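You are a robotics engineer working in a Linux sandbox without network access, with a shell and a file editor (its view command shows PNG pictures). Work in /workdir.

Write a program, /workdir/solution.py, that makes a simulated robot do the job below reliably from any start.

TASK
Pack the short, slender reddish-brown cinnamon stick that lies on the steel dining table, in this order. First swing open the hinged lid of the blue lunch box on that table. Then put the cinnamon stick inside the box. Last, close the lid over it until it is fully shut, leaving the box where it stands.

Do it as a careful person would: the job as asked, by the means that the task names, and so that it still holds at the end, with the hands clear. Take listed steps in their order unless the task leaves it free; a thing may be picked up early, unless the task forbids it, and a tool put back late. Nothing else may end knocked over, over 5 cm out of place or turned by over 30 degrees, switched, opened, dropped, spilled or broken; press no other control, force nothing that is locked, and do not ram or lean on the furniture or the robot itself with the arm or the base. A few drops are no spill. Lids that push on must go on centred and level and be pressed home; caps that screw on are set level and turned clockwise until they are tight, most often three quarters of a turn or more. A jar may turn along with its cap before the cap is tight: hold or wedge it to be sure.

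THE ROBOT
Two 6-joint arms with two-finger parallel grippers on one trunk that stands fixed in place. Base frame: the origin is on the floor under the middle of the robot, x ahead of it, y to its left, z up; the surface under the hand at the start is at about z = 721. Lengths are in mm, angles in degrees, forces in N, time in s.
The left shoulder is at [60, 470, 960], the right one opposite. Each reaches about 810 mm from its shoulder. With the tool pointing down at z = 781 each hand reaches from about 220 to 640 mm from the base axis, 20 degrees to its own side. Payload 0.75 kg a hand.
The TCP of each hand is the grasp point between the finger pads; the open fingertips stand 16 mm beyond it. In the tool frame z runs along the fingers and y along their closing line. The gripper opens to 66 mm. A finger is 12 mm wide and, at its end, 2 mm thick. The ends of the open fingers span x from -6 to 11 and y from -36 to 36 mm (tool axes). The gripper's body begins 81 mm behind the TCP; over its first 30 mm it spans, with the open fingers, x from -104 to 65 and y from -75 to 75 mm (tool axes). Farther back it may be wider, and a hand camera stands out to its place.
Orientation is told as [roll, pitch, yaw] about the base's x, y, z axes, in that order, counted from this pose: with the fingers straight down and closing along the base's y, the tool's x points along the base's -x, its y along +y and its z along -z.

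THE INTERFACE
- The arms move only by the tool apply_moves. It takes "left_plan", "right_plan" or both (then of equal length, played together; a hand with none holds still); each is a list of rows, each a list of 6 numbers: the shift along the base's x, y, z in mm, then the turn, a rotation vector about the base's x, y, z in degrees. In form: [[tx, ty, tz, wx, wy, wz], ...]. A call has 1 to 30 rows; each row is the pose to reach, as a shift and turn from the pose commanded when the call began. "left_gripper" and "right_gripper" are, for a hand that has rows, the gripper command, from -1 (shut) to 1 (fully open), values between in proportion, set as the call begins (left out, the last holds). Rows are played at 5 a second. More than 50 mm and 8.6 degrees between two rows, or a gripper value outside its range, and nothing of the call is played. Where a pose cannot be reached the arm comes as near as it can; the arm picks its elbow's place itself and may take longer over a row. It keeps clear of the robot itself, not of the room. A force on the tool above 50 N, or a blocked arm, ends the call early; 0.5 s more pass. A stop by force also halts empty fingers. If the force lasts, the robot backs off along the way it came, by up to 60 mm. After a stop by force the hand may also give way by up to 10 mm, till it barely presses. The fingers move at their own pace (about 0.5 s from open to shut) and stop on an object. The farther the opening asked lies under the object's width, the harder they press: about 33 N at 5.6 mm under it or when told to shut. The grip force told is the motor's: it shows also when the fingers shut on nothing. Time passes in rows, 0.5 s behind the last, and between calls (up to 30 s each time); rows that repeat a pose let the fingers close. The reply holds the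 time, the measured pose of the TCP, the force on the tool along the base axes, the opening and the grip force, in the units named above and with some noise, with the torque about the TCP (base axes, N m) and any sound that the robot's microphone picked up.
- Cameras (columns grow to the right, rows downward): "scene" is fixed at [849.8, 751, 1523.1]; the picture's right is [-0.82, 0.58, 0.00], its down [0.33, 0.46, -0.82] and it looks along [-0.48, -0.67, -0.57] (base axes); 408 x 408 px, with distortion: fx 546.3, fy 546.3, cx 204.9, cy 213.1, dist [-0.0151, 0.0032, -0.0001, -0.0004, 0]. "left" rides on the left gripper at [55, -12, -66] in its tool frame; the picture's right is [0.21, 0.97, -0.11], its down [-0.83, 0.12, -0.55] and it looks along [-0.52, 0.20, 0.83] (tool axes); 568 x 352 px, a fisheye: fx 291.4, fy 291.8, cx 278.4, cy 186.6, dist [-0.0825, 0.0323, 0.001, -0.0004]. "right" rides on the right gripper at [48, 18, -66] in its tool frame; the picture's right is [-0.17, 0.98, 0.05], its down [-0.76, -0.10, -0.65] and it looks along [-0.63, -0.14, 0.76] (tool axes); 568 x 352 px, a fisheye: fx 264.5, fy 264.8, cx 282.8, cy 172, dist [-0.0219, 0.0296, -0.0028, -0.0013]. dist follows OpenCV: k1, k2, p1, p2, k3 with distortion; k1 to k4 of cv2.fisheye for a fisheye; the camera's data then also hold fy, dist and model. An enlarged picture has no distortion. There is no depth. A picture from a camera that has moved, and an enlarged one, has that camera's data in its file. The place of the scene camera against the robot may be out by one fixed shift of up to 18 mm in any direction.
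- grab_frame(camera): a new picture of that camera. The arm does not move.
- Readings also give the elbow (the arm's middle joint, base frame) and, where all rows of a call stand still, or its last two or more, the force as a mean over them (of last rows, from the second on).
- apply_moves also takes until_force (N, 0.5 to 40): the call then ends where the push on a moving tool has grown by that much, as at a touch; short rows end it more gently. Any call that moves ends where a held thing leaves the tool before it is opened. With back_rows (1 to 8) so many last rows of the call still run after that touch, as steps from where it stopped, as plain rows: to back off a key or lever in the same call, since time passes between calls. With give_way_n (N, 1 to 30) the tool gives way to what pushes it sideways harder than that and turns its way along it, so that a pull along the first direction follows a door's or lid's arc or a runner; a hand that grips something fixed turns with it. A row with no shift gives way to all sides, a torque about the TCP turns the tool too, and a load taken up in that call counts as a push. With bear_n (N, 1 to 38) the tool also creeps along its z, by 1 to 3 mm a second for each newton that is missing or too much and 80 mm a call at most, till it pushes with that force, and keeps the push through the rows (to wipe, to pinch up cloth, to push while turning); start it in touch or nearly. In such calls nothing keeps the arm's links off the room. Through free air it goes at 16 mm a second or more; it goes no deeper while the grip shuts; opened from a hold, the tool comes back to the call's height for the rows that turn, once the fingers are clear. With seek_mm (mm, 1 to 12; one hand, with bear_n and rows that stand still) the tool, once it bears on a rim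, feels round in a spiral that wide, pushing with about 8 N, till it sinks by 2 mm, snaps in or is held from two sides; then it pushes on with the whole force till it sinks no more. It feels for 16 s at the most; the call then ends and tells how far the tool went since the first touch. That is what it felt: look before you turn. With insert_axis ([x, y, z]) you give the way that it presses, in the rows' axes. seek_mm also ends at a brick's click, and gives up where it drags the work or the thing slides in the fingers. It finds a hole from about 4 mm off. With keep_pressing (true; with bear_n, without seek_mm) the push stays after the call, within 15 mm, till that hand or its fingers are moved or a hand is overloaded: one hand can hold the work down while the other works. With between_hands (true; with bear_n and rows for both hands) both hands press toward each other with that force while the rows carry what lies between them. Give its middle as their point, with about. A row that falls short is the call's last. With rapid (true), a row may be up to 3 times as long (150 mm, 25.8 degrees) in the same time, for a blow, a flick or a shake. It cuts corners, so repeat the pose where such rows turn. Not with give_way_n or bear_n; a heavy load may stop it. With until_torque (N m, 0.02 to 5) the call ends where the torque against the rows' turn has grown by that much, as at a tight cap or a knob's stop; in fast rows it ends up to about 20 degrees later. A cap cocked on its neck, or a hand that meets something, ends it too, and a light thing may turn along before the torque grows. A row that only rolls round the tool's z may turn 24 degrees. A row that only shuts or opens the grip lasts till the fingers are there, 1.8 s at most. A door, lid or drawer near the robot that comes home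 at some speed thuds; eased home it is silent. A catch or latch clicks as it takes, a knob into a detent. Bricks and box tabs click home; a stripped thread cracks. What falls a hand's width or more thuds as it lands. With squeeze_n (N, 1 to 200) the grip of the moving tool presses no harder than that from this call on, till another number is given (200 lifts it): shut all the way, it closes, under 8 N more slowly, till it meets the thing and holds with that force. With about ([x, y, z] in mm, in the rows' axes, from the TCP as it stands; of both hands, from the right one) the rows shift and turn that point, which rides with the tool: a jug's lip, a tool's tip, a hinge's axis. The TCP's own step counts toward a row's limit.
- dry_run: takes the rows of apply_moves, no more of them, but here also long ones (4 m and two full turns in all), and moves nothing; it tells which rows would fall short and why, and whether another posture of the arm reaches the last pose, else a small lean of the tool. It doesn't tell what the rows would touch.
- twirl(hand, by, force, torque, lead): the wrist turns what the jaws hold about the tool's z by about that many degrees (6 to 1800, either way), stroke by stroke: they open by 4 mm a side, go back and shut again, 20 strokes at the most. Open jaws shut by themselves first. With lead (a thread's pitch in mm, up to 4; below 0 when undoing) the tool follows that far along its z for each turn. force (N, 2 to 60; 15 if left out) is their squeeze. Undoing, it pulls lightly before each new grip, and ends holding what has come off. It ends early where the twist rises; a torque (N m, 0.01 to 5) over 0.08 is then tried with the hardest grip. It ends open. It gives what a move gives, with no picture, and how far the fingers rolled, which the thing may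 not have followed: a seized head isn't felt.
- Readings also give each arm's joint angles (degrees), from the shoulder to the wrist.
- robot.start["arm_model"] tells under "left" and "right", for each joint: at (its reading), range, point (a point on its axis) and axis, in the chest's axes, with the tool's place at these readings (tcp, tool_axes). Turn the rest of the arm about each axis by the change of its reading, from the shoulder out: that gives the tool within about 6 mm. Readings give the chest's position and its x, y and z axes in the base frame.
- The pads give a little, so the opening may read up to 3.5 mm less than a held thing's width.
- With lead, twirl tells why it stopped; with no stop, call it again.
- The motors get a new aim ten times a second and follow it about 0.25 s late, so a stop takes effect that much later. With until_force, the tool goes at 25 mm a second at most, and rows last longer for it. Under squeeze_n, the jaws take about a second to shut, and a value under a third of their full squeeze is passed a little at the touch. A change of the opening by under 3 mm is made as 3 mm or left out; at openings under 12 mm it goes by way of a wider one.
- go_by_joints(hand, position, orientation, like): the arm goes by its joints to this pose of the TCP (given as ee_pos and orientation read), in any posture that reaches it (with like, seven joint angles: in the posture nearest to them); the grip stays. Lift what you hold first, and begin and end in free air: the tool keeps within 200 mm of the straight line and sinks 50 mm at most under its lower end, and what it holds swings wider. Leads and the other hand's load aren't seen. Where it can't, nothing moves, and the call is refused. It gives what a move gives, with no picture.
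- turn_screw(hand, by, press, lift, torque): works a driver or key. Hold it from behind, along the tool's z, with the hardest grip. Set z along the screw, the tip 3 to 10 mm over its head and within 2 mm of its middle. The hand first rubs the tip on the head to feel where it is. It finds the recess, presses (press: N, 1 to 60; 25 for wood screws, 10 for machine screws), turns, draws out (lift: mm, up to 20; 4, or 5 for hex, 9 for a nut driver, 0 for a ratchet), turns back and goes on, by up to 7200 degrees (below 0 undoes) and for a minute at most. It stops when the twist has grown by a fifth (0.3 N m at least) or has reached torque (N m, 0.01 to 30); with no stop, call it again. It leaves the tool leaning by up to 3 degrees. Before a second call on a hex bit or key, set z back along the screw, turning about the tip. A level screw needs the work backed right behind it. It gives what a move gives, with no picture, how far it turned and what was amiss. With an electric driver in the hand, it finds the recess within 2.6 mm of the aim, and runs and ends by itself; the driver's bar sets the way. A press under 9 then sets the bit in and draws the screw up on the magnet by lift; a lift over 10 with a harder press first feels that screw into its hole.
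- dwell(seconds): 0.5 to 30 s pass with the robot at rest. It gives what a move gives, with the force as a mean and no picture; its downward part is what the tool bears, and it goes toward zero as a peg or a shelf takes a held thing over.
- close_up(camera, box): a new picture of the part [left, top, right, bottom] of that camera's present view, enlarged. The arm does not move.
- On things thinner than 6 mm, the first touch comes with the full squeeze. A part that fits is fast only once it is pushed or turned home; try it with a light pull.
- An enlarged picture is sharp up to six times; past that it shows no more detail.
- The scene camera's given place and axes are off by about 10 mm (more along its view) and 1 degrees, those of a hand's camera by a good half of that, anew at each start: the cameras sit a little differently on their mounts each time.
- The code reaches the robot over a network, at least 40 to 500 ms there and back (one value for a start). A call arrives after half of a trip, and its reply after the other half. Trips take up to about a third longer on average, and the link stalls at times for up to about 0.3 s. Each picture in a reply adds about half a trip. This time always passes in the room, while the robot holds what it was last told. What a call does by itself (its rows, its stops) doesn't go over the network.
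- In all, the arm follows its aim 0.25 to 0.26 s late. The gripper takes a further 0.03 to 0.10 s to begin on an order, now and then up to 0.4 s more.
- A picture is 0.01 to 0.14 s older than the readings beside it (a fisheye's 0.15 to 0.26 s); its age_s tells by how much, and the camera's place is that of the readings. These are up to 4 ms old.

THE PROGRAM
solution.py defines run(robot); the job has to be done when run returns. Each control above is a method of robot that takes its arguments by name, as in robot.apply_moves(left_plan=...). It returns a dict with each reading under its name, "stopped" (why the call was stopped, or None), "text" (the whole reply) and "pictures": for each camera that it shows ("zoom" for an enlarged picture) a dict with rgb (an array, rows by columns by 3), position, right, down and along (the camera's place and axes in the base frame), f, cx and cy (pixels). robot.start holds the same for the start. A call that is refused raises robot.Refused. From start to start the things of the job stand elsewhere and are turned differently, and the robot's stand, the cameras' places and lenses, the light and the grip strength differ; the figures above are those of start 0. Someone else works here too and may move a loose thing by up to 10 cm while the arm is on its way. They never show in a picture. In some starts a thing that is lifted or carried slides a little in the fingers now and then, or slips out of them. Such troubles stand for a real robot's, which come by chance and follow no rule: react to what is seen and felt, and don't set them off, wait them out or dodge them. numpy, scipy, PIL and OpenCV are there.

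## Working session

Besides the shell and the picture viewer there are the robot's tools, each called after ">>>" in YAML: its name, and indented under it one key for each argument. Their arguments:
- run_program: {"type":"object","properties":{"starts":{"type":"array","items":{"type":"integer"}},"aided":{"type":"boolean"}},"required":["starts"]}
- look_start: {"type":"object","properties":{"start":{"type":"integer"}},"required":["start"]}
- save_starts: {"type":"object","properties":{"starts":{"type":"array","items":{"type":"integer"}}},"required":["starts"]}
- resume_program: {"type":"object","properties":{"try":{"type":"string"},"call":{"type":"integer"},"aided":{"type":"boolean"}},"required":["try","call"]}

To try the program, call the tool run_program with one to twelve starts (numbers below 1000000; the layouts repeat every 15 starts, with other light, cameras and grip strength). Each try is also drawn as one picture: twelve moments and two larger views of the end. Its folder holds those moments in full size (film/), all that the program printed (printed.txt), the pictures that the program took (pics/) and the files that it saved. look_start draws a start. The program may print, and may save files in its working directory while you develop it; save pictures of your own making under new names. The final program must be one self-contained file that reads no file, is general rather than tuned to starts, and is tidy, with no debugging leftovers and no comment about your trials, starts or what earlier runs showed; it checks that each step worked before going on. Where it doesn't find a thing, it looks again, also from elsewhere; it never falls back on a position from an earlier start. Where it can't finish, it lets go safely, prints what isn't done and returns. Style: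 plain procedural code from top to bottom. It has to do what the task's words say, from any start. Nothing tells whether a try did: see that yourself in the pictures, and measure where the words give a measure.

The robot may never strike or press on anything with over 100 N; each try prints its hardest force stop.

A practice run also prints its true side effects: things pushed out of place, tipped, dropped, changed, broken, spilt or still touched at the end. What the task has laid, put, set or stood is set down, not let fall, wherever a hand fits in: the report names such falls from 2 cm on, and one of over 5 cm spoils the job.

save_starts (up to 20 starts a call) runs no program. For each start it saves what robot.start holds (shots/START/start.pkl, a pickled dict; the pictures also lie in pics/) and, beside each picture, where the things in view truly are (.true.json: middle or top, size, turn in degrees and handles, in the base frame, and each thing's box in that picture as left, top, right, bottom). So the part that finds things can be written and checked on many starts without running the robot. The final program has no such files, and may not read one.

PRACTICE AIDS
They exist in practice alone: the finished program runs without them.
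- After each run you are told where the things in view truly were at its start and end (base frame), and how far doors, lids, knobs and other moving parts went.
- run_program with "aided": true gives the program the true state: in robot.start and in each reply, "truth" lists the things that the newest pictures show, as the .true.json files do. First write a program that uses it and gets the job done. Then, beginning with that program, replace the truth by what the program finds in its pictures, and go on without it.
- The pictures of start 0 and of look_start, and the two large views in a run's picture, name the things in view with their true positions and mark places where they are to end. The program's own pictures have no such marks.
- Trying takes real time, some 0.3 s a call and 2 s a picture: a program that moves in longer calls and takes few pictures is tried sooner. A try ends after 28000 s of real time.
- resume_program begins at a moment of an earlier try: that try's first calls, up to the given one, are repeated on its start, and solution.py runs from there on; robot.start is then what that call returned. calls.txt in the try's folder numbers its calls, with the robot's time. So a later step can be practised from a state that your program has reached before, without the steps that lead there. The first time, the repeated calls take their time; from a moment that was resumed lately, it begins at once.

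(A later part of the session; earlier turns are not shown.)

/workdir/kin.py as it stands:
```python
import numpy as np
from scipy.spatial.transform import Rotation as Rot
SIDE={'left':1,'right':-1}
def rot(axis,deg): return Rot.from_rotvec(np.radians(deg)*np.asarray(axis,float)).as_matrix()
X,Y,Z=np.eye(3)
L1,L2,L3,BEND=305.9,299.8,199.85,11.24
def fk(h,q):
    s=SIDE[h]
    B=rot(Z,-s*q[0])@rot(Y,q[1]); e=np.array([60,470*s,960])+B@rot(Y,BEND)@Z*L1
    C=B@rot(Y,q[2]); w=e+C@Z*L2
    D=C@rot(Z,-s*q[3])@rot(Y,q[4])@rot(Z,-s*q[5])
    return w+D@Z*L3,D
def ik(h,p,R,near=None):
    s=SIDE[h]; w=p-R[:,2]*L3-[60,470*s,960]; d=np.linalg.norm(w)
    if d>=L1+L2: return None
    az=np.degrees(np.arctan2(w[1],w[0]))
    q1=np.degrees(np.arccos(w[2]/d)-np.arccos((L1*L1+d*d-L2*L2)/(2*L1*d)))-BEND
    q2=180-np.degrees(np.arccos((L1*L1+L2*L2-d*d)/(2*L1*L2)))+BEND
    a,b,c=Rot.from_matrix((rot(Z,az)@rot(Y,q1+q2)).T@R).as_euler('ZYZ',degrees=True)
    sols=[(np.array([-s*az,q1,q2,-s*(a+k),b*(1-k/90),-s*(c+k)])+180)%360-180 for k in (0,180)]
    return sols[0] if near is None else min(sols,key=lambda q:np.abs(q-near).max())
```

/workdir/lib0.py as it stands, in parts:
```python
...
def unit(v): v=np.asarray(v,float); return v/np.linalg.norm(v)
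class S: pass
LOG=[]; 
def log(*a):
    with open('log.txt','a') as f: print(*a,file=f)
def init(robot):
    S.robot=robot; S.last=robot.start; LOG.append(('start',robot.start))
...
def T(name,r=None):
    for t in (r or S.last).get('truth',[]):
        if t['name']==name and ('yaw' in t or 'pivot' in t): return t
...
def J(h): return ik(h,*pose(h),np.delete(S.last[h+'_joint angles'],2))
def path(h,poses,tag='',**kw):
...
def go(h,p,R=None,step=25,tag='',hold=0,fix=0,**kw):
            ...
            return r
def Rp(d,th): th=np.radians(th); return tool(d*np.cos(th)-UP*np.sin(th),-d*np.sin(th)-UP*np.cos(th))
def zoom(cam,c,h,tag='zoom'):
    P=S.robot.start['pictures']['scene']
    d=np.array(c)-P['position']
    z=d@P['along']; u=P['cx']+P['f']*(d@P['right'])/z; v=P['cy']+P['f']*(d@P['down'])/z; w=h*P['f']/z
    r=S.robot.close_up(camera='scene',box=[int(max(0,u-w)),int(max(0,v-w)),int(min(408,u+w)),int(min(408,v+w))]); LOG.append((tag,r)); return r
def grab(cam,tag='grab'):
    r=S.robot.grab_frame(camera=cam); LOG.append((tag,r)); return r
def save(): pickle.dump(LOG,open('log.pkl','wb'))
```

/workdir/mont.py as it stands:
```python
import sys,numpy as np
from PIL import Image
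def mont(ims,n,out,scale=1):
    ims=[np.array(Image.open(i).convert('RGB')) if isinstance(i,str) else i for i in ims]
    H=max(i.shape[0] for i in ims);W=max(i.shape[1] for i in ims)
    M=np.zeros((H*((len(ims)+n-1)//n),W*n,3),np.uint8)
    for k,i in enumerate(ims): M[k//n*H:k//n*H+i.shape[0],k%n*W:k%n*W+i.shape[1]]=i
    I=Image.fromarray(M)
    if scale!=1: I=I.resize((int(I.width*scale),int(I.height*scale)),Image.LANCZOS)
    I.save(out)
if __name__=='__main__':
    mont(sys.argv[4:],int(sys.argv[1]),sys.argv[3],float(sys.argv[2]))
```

```bash
cd /workdir; cat runs/005_start11/log.txt; python3 mont.py 4 0.8 pics/a.png $(ls runs/005_start11/pics/*.png | grep -v 000_)
```

```text
above t 4.4 [494.0, -155.9, 860.5] [2.5, -19.7, 89.2] F [-18.4, -9.3, -0.1] op 66.1 stop None lid -0.0 box ([499.0, -23.0, 740.0], 0.0, 0) 
    err [-5.  -2.9 -7.5] [-0.3  2.4  0. ] [ 29.  37.  75.  21.  61. -70.]
e t 6.2 [498.4, -130.6, 755.2] [-0.6, -44.9, 90.1] F [2.2, 1.5, 4.2] op 66.1 stop None lid -0.0 box ([499.0, -23.0, 740.0], 0.0, 0) 
    err [-0.6 -1.3  0.9] [-0.1 -0.4 -0.3] [  24.   50.   85.   66.   45. -115.]
e t 7.1 [498.4, -130.0, 753.4] [0.4, -45.0, 89.8] F [-16.9, -6.0, 5.7] op 66.1 stop None lid -0.0 box ([499.0, -23.0, 740.0], 0.0, 0) 
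    err [-0.6 -0.7 -0.9] [0.  0.3 0.1] [  24.   50.   84.   65.   45. -114.]
e t 8.5 [498.8, -128.8, 753.2] [0.4, -45.1, 89.6] F [-4.1, -3.2, -1.1] op 17.1 stop None lid -0.0 box ([499.0, -23.0, 740.0], 0.0, 0) 
    err [-0.2  0.5 -1.1] [ 0.1  0.3 -0.1] [  24.   50.   84.   65.   45. -114.]
in10 t 10.4 [499.4, -114.7, 752.7] [-0.4, -45.0, 90.5] F [-14.1, -8.1, 6.2] op 17.1 stop None lid -0.0 box ([499.0, -23.0, 740.0], 0.0, 0) 
    err [ 0.4 -0.4 -1.6] [ 0.  -0.3  0.2] [  26.   51.   82.   65.   45. -112.]
in3 t 11.9 [499.1, -107.9, 754.7] [-0.4, -45.0, 90.5] F [-15.1, -8.9, 6.7] op 17.1 stop None lid -0.0 box ([499.0, -23.0, 740.0], 0.0, 0) 
    err [ 0.1 -0.6  0.4] [ 0.  -0.3  0.2] [  27.   51.   81.   65.   44. -111.]
in-3 t 13.3 [499.2, -101.4, 753.9] [0.4, -45.0, 89.5] F [-15.3, -9.7, 6.4] op 17.1 stop None lid -0.0 box ([499.0, -21.0, 740.0], 0.0, 0) 
    err [ 0.2 -0.1 -0.4] [ 0.   0.3 -0.2] [  27.   52.   80.   64.   44. -109.]
in-9 t 14.8 [499.3, -95.2, 753.9] [-0.1, -44.9, 89.8] F [-13.2, -8.8, 7.0] op 17.1 stop None lid -0.0 box ([499.0, -15.0, 740.0], 0.0, 0) 
    err [ 0.3  0.1 -0.4] [-0.1 -0.1 -0.3] [  28.   52.   80.   64.   44. -109.]
in-15 t 16.1 [499.1, -89.5, 754.1] [-0.1, -45.0, 90.2] F [-15.9, -8.6, 6.6] op 17.1 stop None lid -0.0 box ([499.0, -9.0, 740.0], 1.0, 0) 
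    err [ 0.1 -0.2 -0.2] [ 0.  -0.1  0.1] [  29.   53.   79.   64.   44. -108.]
up5 t 17.6 [497.5, -89.7, 755.3] [0.7, -44.6, 89.6] F [16.3, 8.5, -11.0] op 17.1 stop None lid -0.0 box ([499.0, -9.0, 740.0], 1.0, 0) 
    err [-1.5 -0.4 -4. ] [-0.4  0.5  0.1] [  29.   53.   79.   63.   44. -107.]
up10 t 19.3 [500.1, -88.1, 765.5] [0.3, -45.4, 89.5] F [17.0, 9.8, -10.1] op 17.1 stop None lid -0.0 box ([499.0, -6.0, 740.0], 1.0, 0) 
    err [1.1 1.2 1.2] [ 0.4  0.2 -0.3] [  29.   52.   79.   63.   44. -107.]
up15 t 20.6 [498.6, -89.9, 768.8] [-0.3, -45.0, 90.5] F [15.7, 8.0, -9.4] op 17.1 stop None lid -0.0 box ([499.0, -6.0, 740.0], 1.0, 0) 
    err [-0.4 -0.6 -0.5] [ 0.  -0.2  0.3] [  29.   51.   79.   63.   44. -107.]
up20 t 21.8 [498.3, -89.6, 772.7] [0.0, -44.9, 90.0] F [12.4, 6.8, -9.2] op 17.1 stop None lid -0.0 box ([499.0, -4.0, 740.0], 1.0, 0) 
    err [-0.7 -0.3 -1.6] [-0.1  0.  -0. ] [  29.   50.   79.   62.   45. -106.]
up25 t 23.4 [497.3, -90.2, 777.7] [0.9, -44.6, 89.6] F [-4.0, -0.4, -8.7] op 17.1 stop None lid -0.0 box ([499.0, -3.0, 740.0], 1.0, 0) 
    err [-1.7 -0.9 -1.6] [-0.4  0.6  0.2] [  29.   50.   79.   61.   45. -104.]
up30 t 24.9 [502.3, -89.0, 786.5] [-0.5, -45.3, 89.8] F [8.4, 4.0, -7.7] op 17.1 stop None lid -0.0 box ([500.0, 1.0, 740.0], 1.0, 0) 
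    err [3.3 0.3 2.2] [ 0.3 -0.4 -0.6] [  29.   49.   79.   61.   45. -104.]
up40 t 26.4 [500.7, -87.9, 796.5] [-0.9, -45.0, 90.8] F [15.2, 8.6, -8.9] op 17.1 stop None lid -0.0 box ([500.0, 1.0, 740.0], 1.0, 0) 
    err [1.7 1.4 2.2] [ 0.  -0.6  0.2] [  29.   48.   79.   60.   45. -103.]
```

View /workdir/pics/a.png

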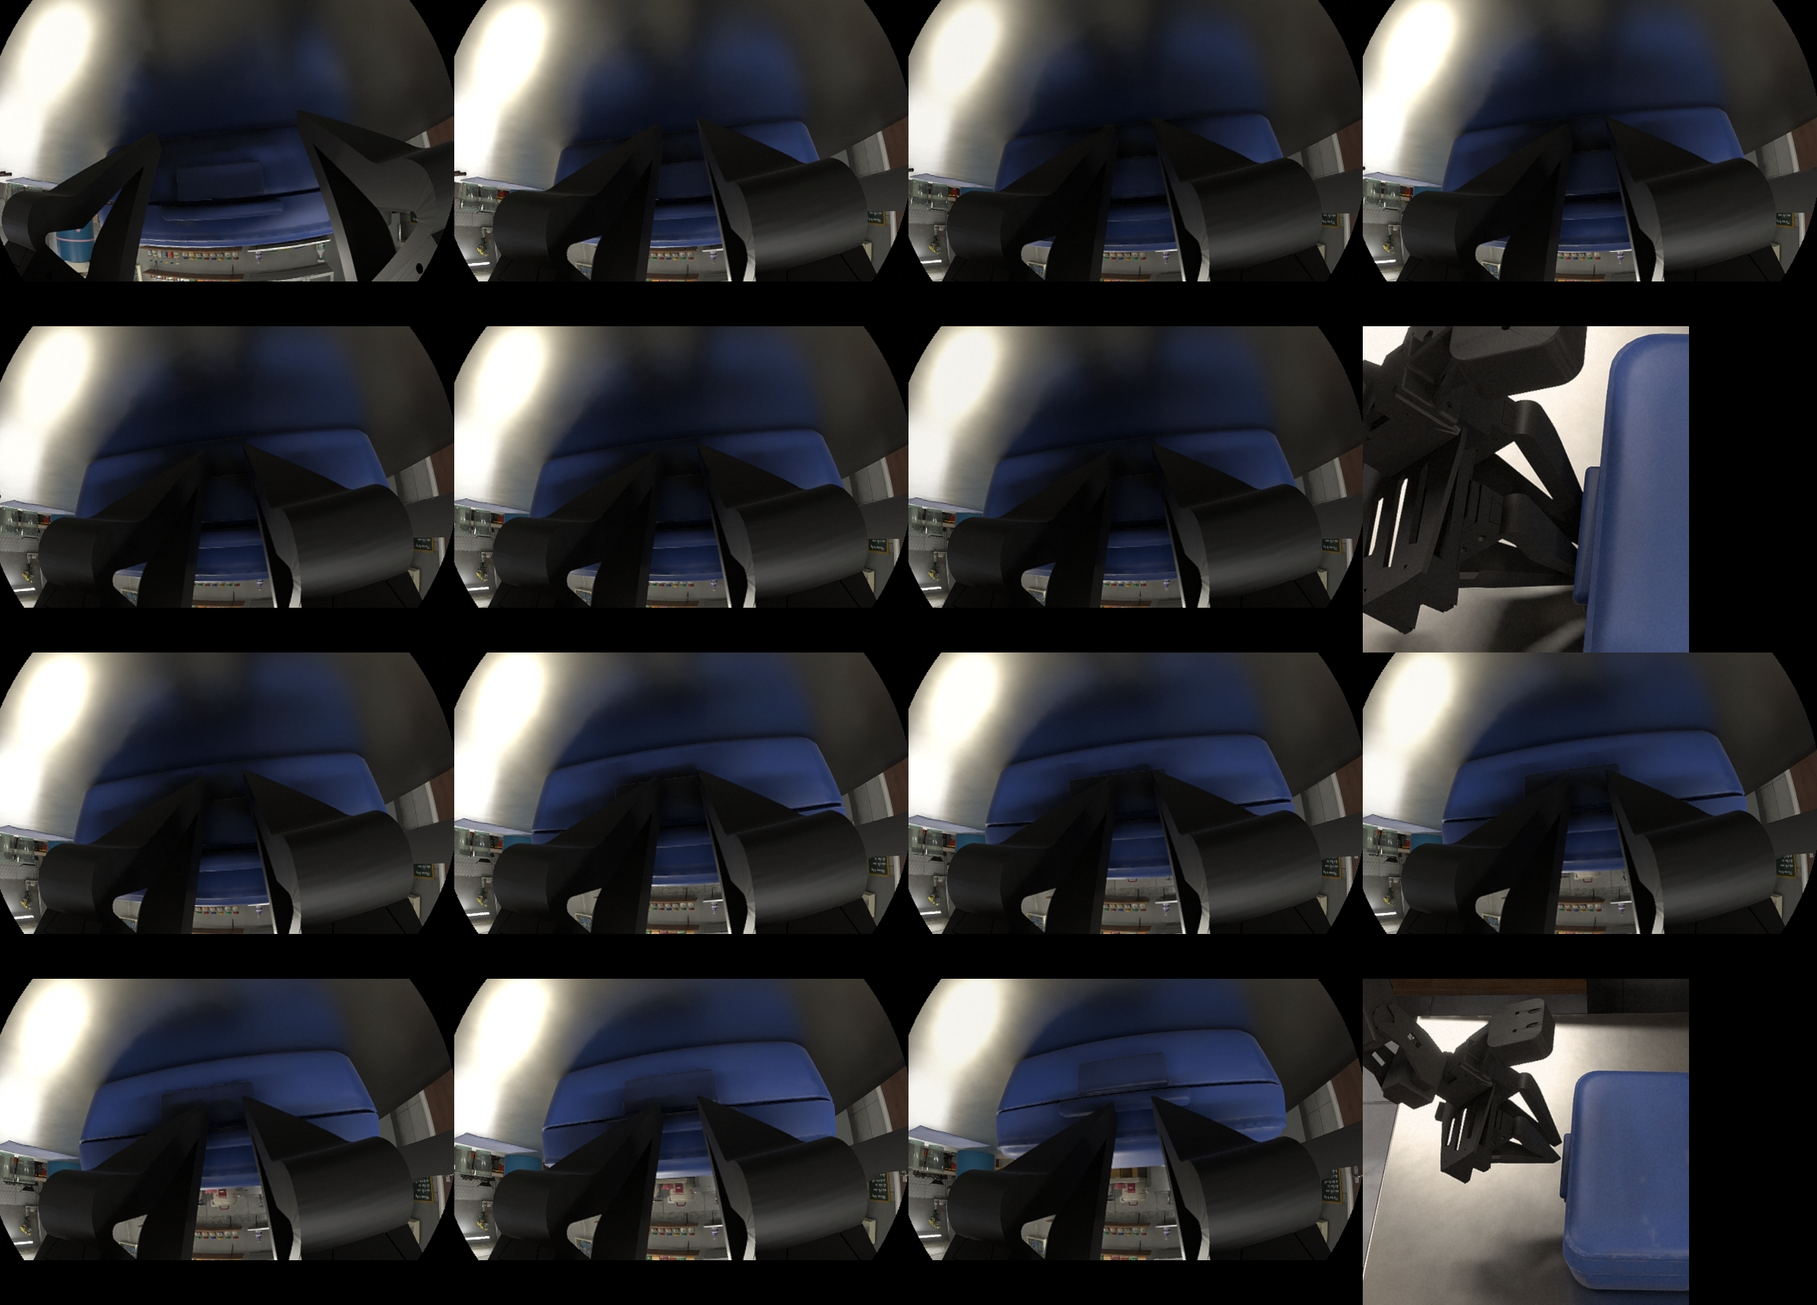

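```bash
cd /workdir; cat >> lib0.py <<'E'
def project(P,pts):
    d=(np.atleast_2d(pts)-P['position'])@np.array([P['right'],P['down'],P['along']]).T
    k=P.get('dist',np.zeros(5)); r=np.hypot(d[:,0],d[:,1])+1e-9
    if P.get('model')=='fisheye':
        t=np.arctan2(r,d[:,2]); g=t*(1+k[0]*t**2+k[1]*t**4+k[2]*t**6+k[3]*t**8)/r
    else:
        t=r/d[:,2]; g=(1+k[0]*t**2+k[1]*t**4)/d[:,2]
    return np.c_[P['cx']+P['f']*g*d[:,0],P['cy']+P.get('fy',P['f'])*g*d[:,1]]
def hzoom(h,c,w):
    P=grab(h)['pictures'][h]; u,v=project(P,c)[0]
    r=S.robot.close_up(camera=h,box=[int(max(0,u-w)),int(max(0,v-w)),int(min(568,u+w)),int(min(352,v+w))]); LOG.append(('hzoom',r)); return r
E
cat > e4.py <<'E'
def run(robot):
    init(robot)
    try:
        l=T('lunch box lid'); b=T('lunch box')
        H=np.array(l['handles'][0]); n=unit((H-l['pivot'])*[1,1,0]); a=np.cross(UP,n); V=np.array(l['pivot'])
        h='right'; d=unit(a*np.sign(a[0]))
        go(h,H+n*80+UP*100,Rp(d-n,70),tag='above')
        go(h,H+n*60-d*30+UP*10,Rp(d-n*.6,40),tag='e',fix=1,hold=2); hzoom(h,H,70)
        go(h,H+n*50-d*80+UP*25,Rp(d-n*.15,45),tag='e',fix=1,hold=2); hzoom(h,H,60)
        go(h,H+n*60-d*30+UP*10,Rp(d-n*.6,40),tag='e')
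        go(h,H+n*40+UP*10,Rp(-n,35),tag='e',fix=1,hold=2); hzoom(h,H,100)
        go(h,H+n*40+UP*60,Rp(-n,70),tag='e')
        go(h,H-n*30+UP*70,Rp(-n,95),tag='e',fix=1,hold=2); hzoom(h,H,80)
    finally: save()
E
sed -i 's/def Rp(d,th): /def Rp(d,th): d=unit(d); /' lib0.py; cat kin.py lib0.py e4.py > solution.py
```

```text
(no output)
```

>>> run_program:
  starts: [3]
  aided: true

```text
start 3: the program crashed; ended at 16 s after 15 calls; force stops 0; side effects: none; picture: runs/006_start3/film.png
truly, at the start (base frame, mm): lunch box lid middle [576.0, -82.0, 789.0], turned to -0.0 degrees (shut 0.0, open 105.0); cinnamon quill middle [361.0, -259.0, 732.0], turned -6.0 degrees; chopstick middle [416.0, 85.0, 729.0], turned -22.0 degrees; chopstick middle [458.0, 101.0, 729.0], turned -16.0 degrees; used rice bowl middle [453.0, 210.0, 753.0], turned -39.0 degrees; lunch box middle [577.0, -80.0, 746.0], turned -27.0 degrees; table drawer middle [415.0, 40.0, 629.0], slid to 0.0 (shut 0.0, open 255.0)
truly, at the end (base frame, mm): lunch box lid middle [576.0, -82.0, 789.0], turned to -0.0 degrees (shut 0.0, open 105.0); cinnamon quill middle [361.0, -259.0, 732.0], turned -6.0 degrees; lunch box middle [577.0, -80.0, 746.0], turned -27.0 degrees; chopstick middle [416.0, 85.0, 729.0], turned -22.0 degrees; table drawer middle [415.0, 40.0, 629.0], slid to 0.0 (shut 0.0, open 255.0); chopstick middle [458.0, 101.0, 729.0], turned -16.0 degrees; used rice bowl middle [453.0, 210.0, 753.0], turned -39.0 degrees
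truly, parts that move: lunch box lid turns from 0 (shut) to 105 (open) degrees: -0 at the start, -0 to -0 on the way, -0 at the end; table drawer slides from 0 (shut) to 255 (open) mm: 0 at the start, 0 to 0 on the way, 0 at the end
Traceback (most recent call last):
  File "solution.py", line 99, in run
    go(h,H-n*30+UP*70,Rp(-n,95),tag='e',fix=1,hold=2); hzoom(h,H,80)
    ~~^^^^^^^^^^^^^^^^^^^^^^^^^^^^^^^^^^^^^^^^^^^^^^^
  File "solution.py", line 62, in go
    r=path(h,ps[:30],tag,**kw)
  File "solution.py", line 49, in path
    q1=ik(h,p,R,q); b=np.clip(b+10*(q1-q),-PLAY,PLAY); q=q1; p,R=fk(h,q+b)
                                    ~~^~
TypeError: unsupported operand type(s) for -: 'NoneType' and 'float'
```

```bash
cd /workdir; grep err runs/006_start3/log.txt; python3 - <<'E'
from mont import *
import glob
ims=[(255*(np.array(Image.open(f))/255.)**.6).astype(np.uint8) for f in sorted(glob.glob('runs/006_start3/pics/*zoom.png'))]
print([i.shape for i in ims])
mont(ims,2,'pics/a.png',1.2)
E
```

```text
    err [-3.8 -2.4 -5.5] [-0.3  0.9  0.4] [31. 27. 92. -6. 43. 16.]
    err [-0.3 -1.6 -1. ] [-0.3 -0.6  0.2] [  45.   38.  109. -107.   31.  138.]
    err [-1.  -0.6 -2.2] [-0.3  0.2  0.1] [  45.   38.  109. -105.   31.  136.]
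    err [0.9 1.2 1.4] [-0.3 -0.2 -0.2] [ 55.  40.  95. -63.  50. 118.]
    err [ 0.2 -1.2 -1. ] [-0.4  0.  -0.2] [ 54.  40.  96. -63.  49. 118.]
    err [-0.7 -0.8 -3.5] [ 0.5  0.8 -0.2] [  44.   38.  109. -105.   30.  136.]
    err [-23.5  -1.4  -1.9] [ -2.1   3.6 -34.5] [  35.   37.  113. -170.   21.  175.]
    err [-24.8  -1.5  -3.2] [ -2.7   3.6 -33.8] [  34.   37.  113. -171.   20.  175.]
    err [-23.1  -1.6 -47. ] [ 20.3 -19.2 -30.3] [  34.   35.  111. -175.   14.  175.]
[(568, 568, 3), (568, 568, 3), (568, 568, 3)]
```

View /workdir/pics/a.png

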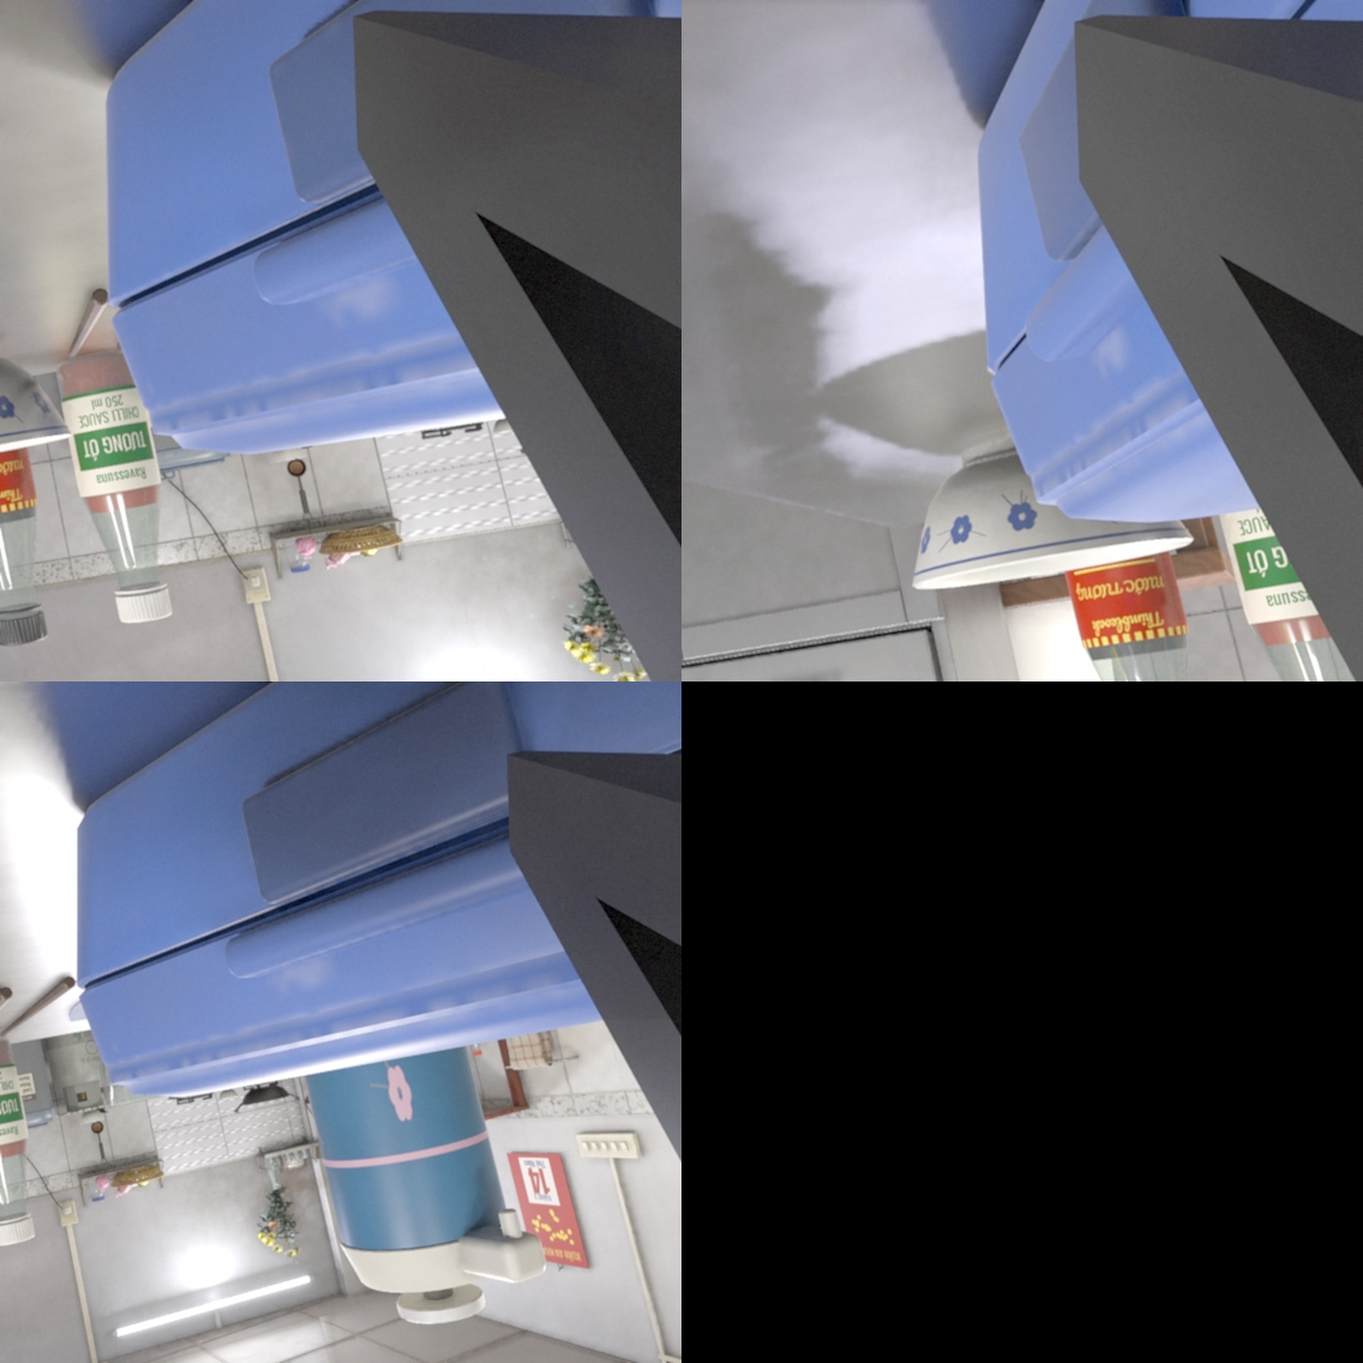

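```bash
cd /workdir; cat >> lib0.py <<'E'
def goj(h,p,R,tag='j',**kw):
    q0=J(h); q1=ik(h,p,R); n=2
    while True:
        ps=[fk(h,q0+(q1-q0)*k/n) for k in range(n+1)]
        if all(np.linalg.norm(a[0]-b[0])<30 and Rot.from_matrix(a[1]@b[1].T).magnitude()<.1 for a,b in zip(ps,ps[1:])) and np.abs(q1-q0).max()/n<8: break
        n+=1
    for k in range(1,n+1,30): r=path(h,ps[k:k+30],tag,**kw)
    return r
def rep(h,tag):
    r=S.last; l=T('lunch box lid'); b=T('lunch box')
    log(tag,np.round(r[h+'_ee_pos']),'F',np.round(r[h+'_force']),'op',r[h+'_opening'],r['stopped'] or '','lid',l and (l['now'],l['handles'][0][2]),'box',b and (b['centre'],b['yaw'],b.get('tilt')),[v for k,v in r.items() if 'sound' in k or 'hear' in k] or '')
E
cat > e5.py <<'E'
def frame():
    l=T('lunch box lid'); b=T('lunch box')
    H=np.array(l['handles'][0]); n=unit((H-l['pivot'])*[1,1,0]); a=np.cross(UP,n); V=np.array(l['pivot'])
    return H,n,a,V
def run(robot):
    init(robot)
    try:
        H,n,a,V=frame()
        h='right'; R=Rp(-n,28)
        tip=lambda t,R: t-R[:,2]*16
        goj(h,H+n*60+UP*100,Rp(-n,50),tag='above',grip=-1)
        goj(h,tip(H+n*25-UP*10,R),R)
        go(h,tip(H+n*25-UP*25,R),R,tag='e',fix=2); grab(h)
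        for d in (5,0,-4,-8):
            go(h,tip(H+n*d-UP*25,R),R,tag=f'in{d}',step=3)
        grab(h); zoom('scene',H,70)
        t0=H+n*d-UP*25
        for z in (5,10,15,20,25,30,40):
            go(h,tip(t0+UP*z,R),R,tag=f'up{z}',step=3)
        zoom('scene',H,150)
    finally: save()
E
cat kin.py lib0.py e5.py > solution.py
```

```text
(no output)
```

>>> run_program:
  starts: [11]
  aided: true

```text
start 11: the program ran to its end; ended at 23 s after 18 calls; force stops 0; side effects: none; picture: runs/007_start11/film.png
truly, at the start (base frame, mm): lunch box lid middle [499.0, -25.0, 785.0], turned to -0.0 degrees (shut 0.0, open 105.0); cinnamon quill middle [331.0, 141.0, 725.0], turned 64.0 degrees; chopstick middle [478.0, 206.0, 722.0], turned -5.0 degrees; chopstick middle [474.0, 241.0, 722.0], turned 3.0 degrees; used rice bowl middle [433.0, 347.0, 746.0], turned -72.0 degrees; lunch box middle [499.0, -23.0, 740.0], turned 0.0 degrees; table drawer middle [408.0, 102.0, 622.0], slid to 0.0 (shut 0.0, open 255.0)
truly, at the end (base frame, mm): lunch box lid middle [499.0, -7.0, 785.0], turned to -0.0 degrees (shut 0.0, open 105.0); cinnamon quill middle [331.0, 141.0, 725.0], turned 64.0 degrees; lunch box middle [499.0, -5.0, 740.0], turned -2.0 degrees; table drawer middle [408.0, 102.0, 622.0], slid to 0.0 (shut 0.0, open 255.0); chopstick middle [478.0, 206.0, 722.0], turned -5.0 degrees; chopstick middle [474.0, 241.0, 722.0], turned 3.0 degrees; used rice bowl middle [433.0, 347.0, 746.0], turned -72.0 degrees
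truly, parts that move: lunch box lid turns from 0 (shut) to 105 (open) degrees: -0 at the start, -0 to -0 on the way, -0 at the end; table drawer slides from 0 (shut) to 255 (open) mm: 0 at the start, 0 to 0 on the way, 0 at the end
```

```bash
cd /workdir; grep -v err runs/007_start11/log.txt; python3 mont.py 3 1 pics/a.png $(ls runs/007_start11/pics/*.png | grep -v 000_)
```

```text
above [ 495. -156.  861.] F [3. 1. 5.] op 0.0  lid (-0.0, 768.0) box ([499.0, -23.0, 740.0], 0.0, 0) 
j [ 497. -132.  766.] F [4. 3. 4.] op 0.0  lid (-0.0, 768.0) box ([499.0, -23.0, 740.0], 0.0, 0) 
e [ 498. -133.  750.] F [-16.  -4.   8.] op 0.0  lid (-0.0, 768.0) box ([499.0, -23.0, 740.0], 0.0, 0) 
in5 [ 499. -112.  751.] F [-14.  -8.   9.] op 0.0  lid (-0.0, 768.0) box ([499.0, -23.0, 740.0], 0.0, 0) 
in0 [ 499. -108.  749.] F [-14.  -8.   9.] op 0.0  lid (-0.0, 768.0) box ([499.0, -23.0, 740.0], 0.0, 0) 
in-4 [ 500. -104.  750.] F [-13.  -8.   8.] op 0.0  lid (-0.0, 768.0) box ([499.0, -22.0, 740.0], 0.0, 0) 
in-8 [499. -98. 751.] F [-14.  -8.   9.] op 0.0  lid (-0.0, 768.0) box ([499.0, -15.0, 740.0], -1.0, 0) 
up5 [ 498. -100.  752.] F [ 14.   8. -12.] op 0.0  lid (-0.0, 768.0) box ([499.0, -15.0, 740.0], -1.0, 0) 
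up10 [499. -98. 760.] F [ 16.   6. -13.] op 0.0  lid (-0.0, 768.0) box ([499.0, -15.0, 740.0], -1.0, 0) 
up15 [501. -99. 767.] F [ 16.   8. -11.] op 0.0  lid (-0.0, 768.0) box ([499.0, -14.0, 740.0], -1.0, 0) 
up20 [ 498. -100.  769.] F [ 11.   5. -12.] op 0.0  lid (-0.0, 768.0) box ([499.0, -14.0, 740.0], -1.0, 0) 
up25 [500. -99. 774.] F [ 11.   4. -11.] op 0.0  lid (0.0, 768.0) box ([500.0, -13.0, 740.0], -1.0, 0) 
up30 [499. -99. 781.] F [ 16.   7. -13.] op 0.0  lid (0.0, 771.0) box ([499.0, -10.0, 741.0], -2.0, 1) 
up40 [500. -99. 792.] F [ 14.   7. -12.] op 0.0  lid (-0.0, 768.0) box ([499.0, -5.0, 740.0], -2.0, 0) 
```

View /workdir/pics/a.png

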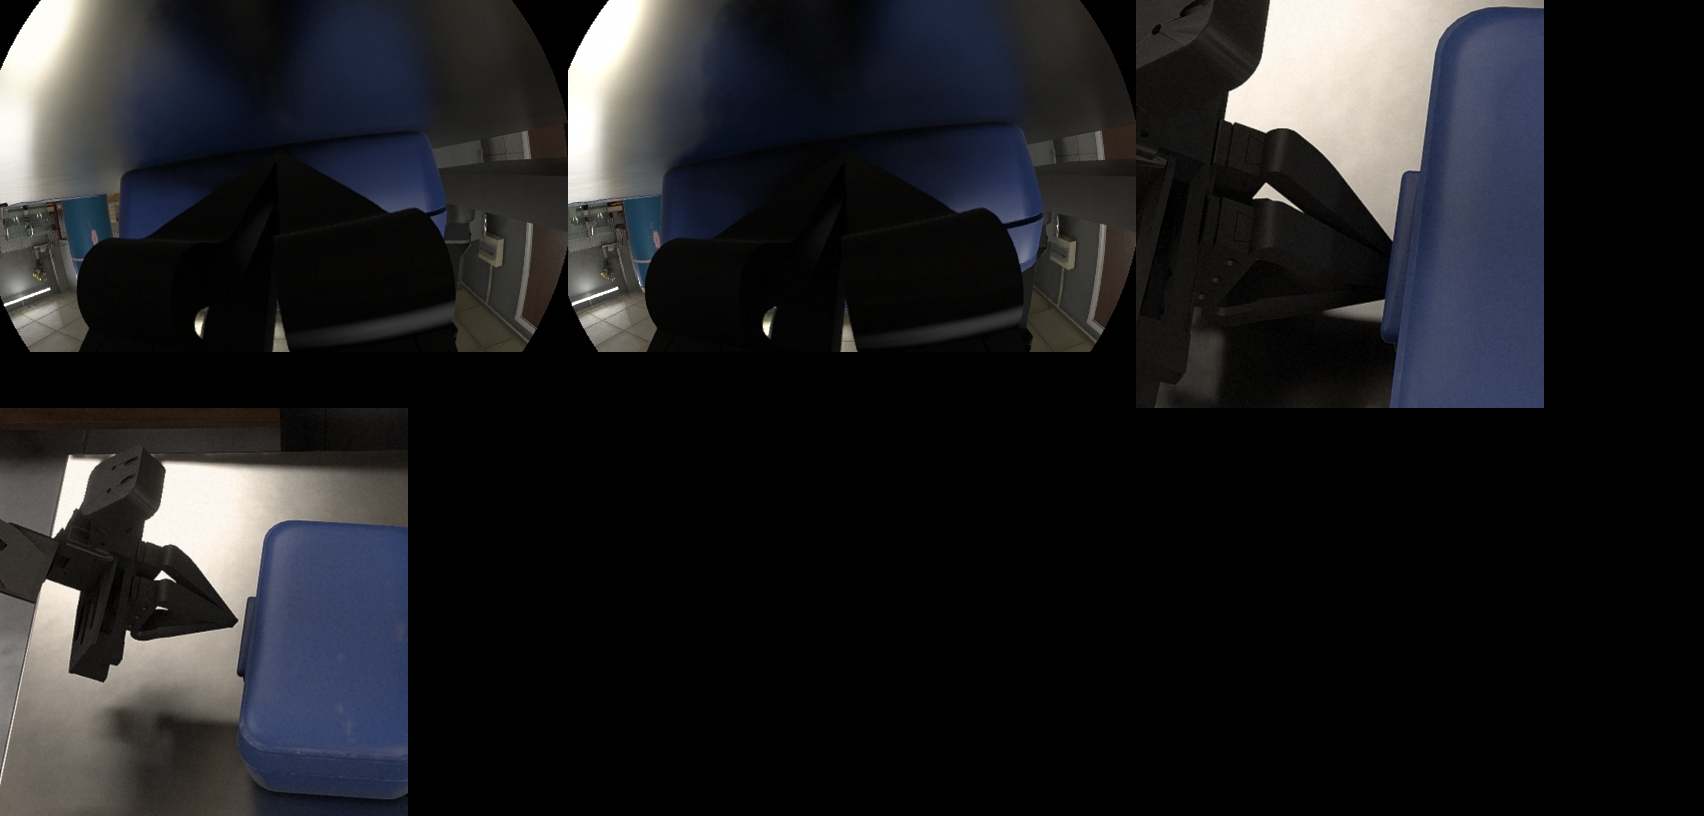

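```bash
cd /workdir; cat >> lib0.py <<'E'
def frame():
    l=T('lunch box lid'); b=T('lunch box')
    H=np.array(l['handles'][0]); n=unit(np.cross(UP,l['axis'])); a=np.cross(UP,n); V=np.array(l['pivot'])
    return H,n,a,V
E
cat > e6.py <<'E'
def run(robot):
    init(robot)
    try:
        H,n,a,V=frame()
        h='right' if n[1]<0 else 'left'; s=SIDE[h]
        d=rot(Z,25*s)@-n
        R=Rp(d,14)@rot(Z,90*s)
        lo=np.sign(-R[2,1])
        log(ik(h,H,R),R)
        tip=lambda t,R: t-R[:,2]*16-R[:,1]*33*lo
        goj(h,H+n*60+UP*130,Rp(d,30)@rot(Z,90*s),tag='above',grip=1)
        goj(h,tip(H+n*25+UP*10,R),R)
        go(h,tip(H+n*25-UP*9,R),R,tag='e',fix=2); grab(h)
        for d in (5,0,-3,-6,-9,-12):
            go(h,tip(H+n*d-UP*9,R),R,tag=f'in{d}',step=3)
            if (frame()[0]-H)@n<-.8: break
        grab(h); zoom('scene',H,70)
        t0=H+n*d-UP*9
        for z in (5,10,15,20,25,30,40,50):
            go(h,tip(t0+UP*z-n*max(0,z-10)**2/270,R),R,tag=f'up{z}',step=3)
            if z in(25,50): grab(h); zoom('scene',H,150)
    finally: save()
E
cat kin.py lib0.py e6.py > solution.py
```

```text
(no output)
```

>>> run_program:
  starts: [11,0]
  aided: true

```text
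start 11: the program ran to its end; ended at 27 s after 21 calls; force stops 0; side effects: lunch box was pushed out of place; lunch box lid is still touched; picture: runs/008_start11/film.png
truly, at the start (base frame, mm): lunch box lid middle [499.0, -25.0, 785.0], turned to -0.0 degrees (shut 0.0, open 105.0); cinnamon quill middle [331.0, 141.0, 725.0], turned 64.0 degrees; chopstick middle [478.0, 206.0, 722.0], turned -5.0 degrees; chopstick middle [474.0, 241.0, 722.0], turned 3.0 degrees; used rice bowl middle [433.0, 347.0, 746.0], turned -72.0 degrees; lunch box middle [499.0, -23.0, 740.0], turned 0.0 degrees; table drawer middle [408.0, 102.0, 622.0], slid to 0.0 (shut 0.0, open 255.0)
truly, at the end (base frame, mm): lunch box lid middle [498.0, -10.0, 801.0], turned to 0.0 degrees (shut 0.0, open 105.0); cinnamon quill middle [331.0, 141.0, 725.0], turned 64.0 degrees; lunch box middle [498.0, -20.0, 757.0], turned 1.0 degrees; table drawer middle [408.0, 102.0, 622.0], slid to 0.0 (shut 0.0, open 255.0); chopstick middle [478.0, 206.0, 722.0], turned -5.0 degrees; chopstick middle [474.0, 241.0, 722.0], turned 3.0 degrees; used rice bowl middle [433.0, 347.0, 746.0], turned -72.0 degrees
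truly, parts that move: lunch box lid turns from 0 (shut) to 105 (open) degrees: -0 at the start, -0 to -0 on the way, 0 at the end; table drawer slides from 0 (shut) to 255 (open) mm: 0 at the start, 0 to 0 on the way, 0 at the end

start 0: the program ran to its end; ended at 33 s after 25 calls; force stops 0; side effects: none; picture: runs/008_start0/film.png
truly, at the start (base frame, mm): lunch box lid middle [460.0, 26.0, 785.0], turned to -0.0 degrees (shut 0.0, open 105.0); cinnamon quill middle [290.0, 5.0, 728.0], turned 71.0 degrees; lunch box middle [460.0, 28.0, 742.0], turned -6.0 degrees; chopstick middle [371.0, 296.0, 724.0], turned 1.0 degrees; chopstick middle [370.0, 310.0, 724.0], turned 1.0 degrees; used rice bowl middle [301.0, 395.0, 748.0], turned -101.0 degrees
truly, at the end (base frame, mm): lunch box lid middle [460.0, 29.0, 785.0], turned to -0.0 degrees (shut 0.0, open 105.0); cinnamon quill middle [290.0, 5.0, 728.0], turned 71.0 degrees; lunch box middle [460.0, 32.0, 742.0], turned -5.0 degrees; chopstick middle [371.0, 296.0, 724.0], turned 1.0 degrees; chopstick middle [370.0, 310.0, 724.0], turned 1.0 degrees; used rice bowl middle [301.0, 395.0, 748.0], turned -101.0 degrees
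truly, parts that move: lunch box lid turns from 0 (shut) to 105 (open) degrees: -0 at the start, -0 to -0 on the way, -0 at the end
```

```bash
cd /workdir; grep -hv err runs/008_start{11,0}/log.txt; python3 mont.py 3 .8 pics/a.png $(ls runs/008_start11/pics/*.png | grep -v 000_)
```

```text
[ 29.40828938  54.44324637  99.62537697 136.91553295  55.76398622
 107.92968714] [[ 9.06307787e-01 -1.02240611e-01  4.10064693e-01]
 [-4.22618262e-01 -2.19255698e-01  8.79386572e-01]
 [-2.15448931e-16 -9.70295726e-01 -2.41921896e-01]]
above [409. -83. 962.] F [3. 2. 6.] op 66.1  lid (-0.0, 768.0) box ([499.0, -23.0, 740.0], 0.0, 0) 
above [ 497. -153.  897.] F [3. 1. 5.] op 66.1  lid (-0.0, 768.0) box ([499.0, -23.0, 740.0], 0.0, 0) 
j [ 494. -126.  814.] F [-11.  -5.   7.] op 66.1  lid (-0.0, 768.0) box ([499.0, -23.0, 740.0], 0.0, 0) 
e [ 497. -125.  795.] F [-11.  -4.  10.] op 66.1  lid (-0.0, 768.0) box ([499.0, -23.0, 740.0], 0.0, 0) 
in5 [ 496. -105.  794.] F [-11.  -6.   8.] op 66.1  lid (-0.0, 768.0) box ([499.0, -23.0, 740.0], 0.0, 0) 
in0 [ 495. -101.  794.] F [-10.  -7.   6.] op 66.1  lid (-0.0, 768.0) box ([499.0, -20.0, 740.0], -1.0, 0) 
up5 [495. -99. 797.] F [ 10.   4. -13.] op 66.1  lid (-0.0, 768.0) box ([499.0, -18.0, 740.0], -1.0, 0) 
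up10 [ 498. -100.  807.] F [  8.   5. -12.] op 66.1  lid (-0.0, 768.0) box ([500.0, -17.0, 740.0], -1.0, 0) 
up15 [493. -99. 808.] F [ 10.   6. -14.] op 66.1  lid (0.0, 768.0) box ([498.0, -16.0, 740.0], -2.0, 0) 
up20 [ 498. -101.  814.] F [ 10.   7. -14.] op 66.1  lid (0.0, 775.0) box ([499.0, -18.0, 743.0], 0.0, 3) 
up25 [494. -97. 820.] F [ 12.   6. -13.] op 66.1  lid (0.0, 780.0) box ([498.0, -17.0, 746.0], -1.0, 5) 
up30 [496. -99. 824.] F [ 10.   7. -14.] op 66.1  lid (0.0, 785.0) box ([498.0, -19.0, 748.0], 0.0, 7) 
up40 [496. -96. 834.] F [ 11.   6. -14.] op 66.1  lid (0.0, 794.0) box ([498.0, -18.0, 752.0], 0.0, 12) 
up50 [496. -94. 845.] F [ 12.   7. -13.] op 66.1  lid (0.0, 805.0) box ([498.0, -20.0, 757.0], 1.0, 17) 
[ 41.87487671  53.07873475 103.55750306 159.0038245   53.88901168
  98.42080736] [[ 8.59246734e-01 -1.23757900e-01  4.96365826e-01]
 [-5.11561385e-01 -2.07870599e-01  8.33723433e-01]
 [-2.01571143e-16 -9.70295726e-01 -2.41921896e-01]]
above [371. -23. 958.] F [2. 3. 5.] op 65.9  lid (-0.0, 769.0) box ([460.0, 28.0, 742.0], -6.0, 0) 
above [ 445. -102.  897.] F [-3. -0.  4.] op 65.9  lid (-0.0, 769.0) box ([460.0, 28.0, 742.0], -6.0, 0) 
j [446. -71. 817.] F [-7. -7.  8.] op 65.9  lid (-0.0, 769.0) box ([460.0, 28.0, 742.0], -6.0, 0) 
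e [446. -72. 796.] F [-6. -5.  9.] op 65.9  lid (-0.0, 769.0) box ([460.0, 28.0, 742.0], -6.0, 0) 
in5 [449. -52. 794.] F [ -8. -10.   8.] op 65.9  lid (-0.0, 769.0) box ([460.0, 28.0, 742.0], -6.0, 0) 
in0 [449. -46. 794.] F [-3. -4. -9.] op 65.9  lid (-0.0, 769.0) box ([460.0, 28.0, 742.0], -6.0, 0) 
in-3 [451. -44. 796.] F [-3. -4. -9.] op 65.9  lid (-0.0, 769.0) box ([460.0, 28.0, 742.0], -6.0, 0) 
in-6 [449. -40. 797.] F [-7. -8.  6.] op 65.9  lid (-0.0, 769.0) box ([460.0, 28.0, 742.0], -6.0, 0) 
in-9 [449. -37. 798.] F [-8. -8.  8.] op 65.9  lid (-0.0, 769.0) box ([460.0, 28.0, 742.0], -6.0, 0) 
in-12 [451. -35. 796.] F [ -9. -10.   7.] op 65.9  lid (-0.0, 769.0) box ([460.0, 28.0, 742.0], -6.0, 0) 
up5 [450. -34. 798.] F [  9.   6. -13.] op 65.9  lid (-0.0, 769.0) box ([460.0, 28.0, 742.0], -6.0, 0) 
up10 [450. -36. 803.] F [  9.   8. -16.] op 65.9  lid (0.0, 771.0) box ([460.0, 28.0, 743.0], -6.0, 1) 
up15 [450. -35. 810.] F [  6.   7. -12.] op 65.9  lid (0.0, 778.0) box ([460.0, 28.0, 746.0], -6.0, 4) 
up20 [452. -34. 819.] F [  8.   7. -12.] op 65.9  lid (-0.0, 769.0) box ([460.0, 32.0, 742.0], -5.0, 0) 
up25 [450. -33. 821.] F [  9.   8. -12.] op 65.9  lid (-0.0, 769.0) box ([460.0, 32.0, 742.0], -5.0, 0) 
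up30 [451. -33. 826.] F [  6.   7. -12.] op 65.9  lid (-0.0, 769.0) box ([460.0, 32.0, 742.0], -5.0, 0) 
up40 [451. -31. 836.] F [  8.   8. -11.] op 65.9  lid (-0.0, 769.0) box ([460.0, 32.0, 742.0], -5.0, 0) 
up50 [451. -28. 845.] F [-3. -3. -9.] op 65.9  lid (-0.0, 769.0) box ([460.0, 32.0, 742.0], -5.0, 0) 
```

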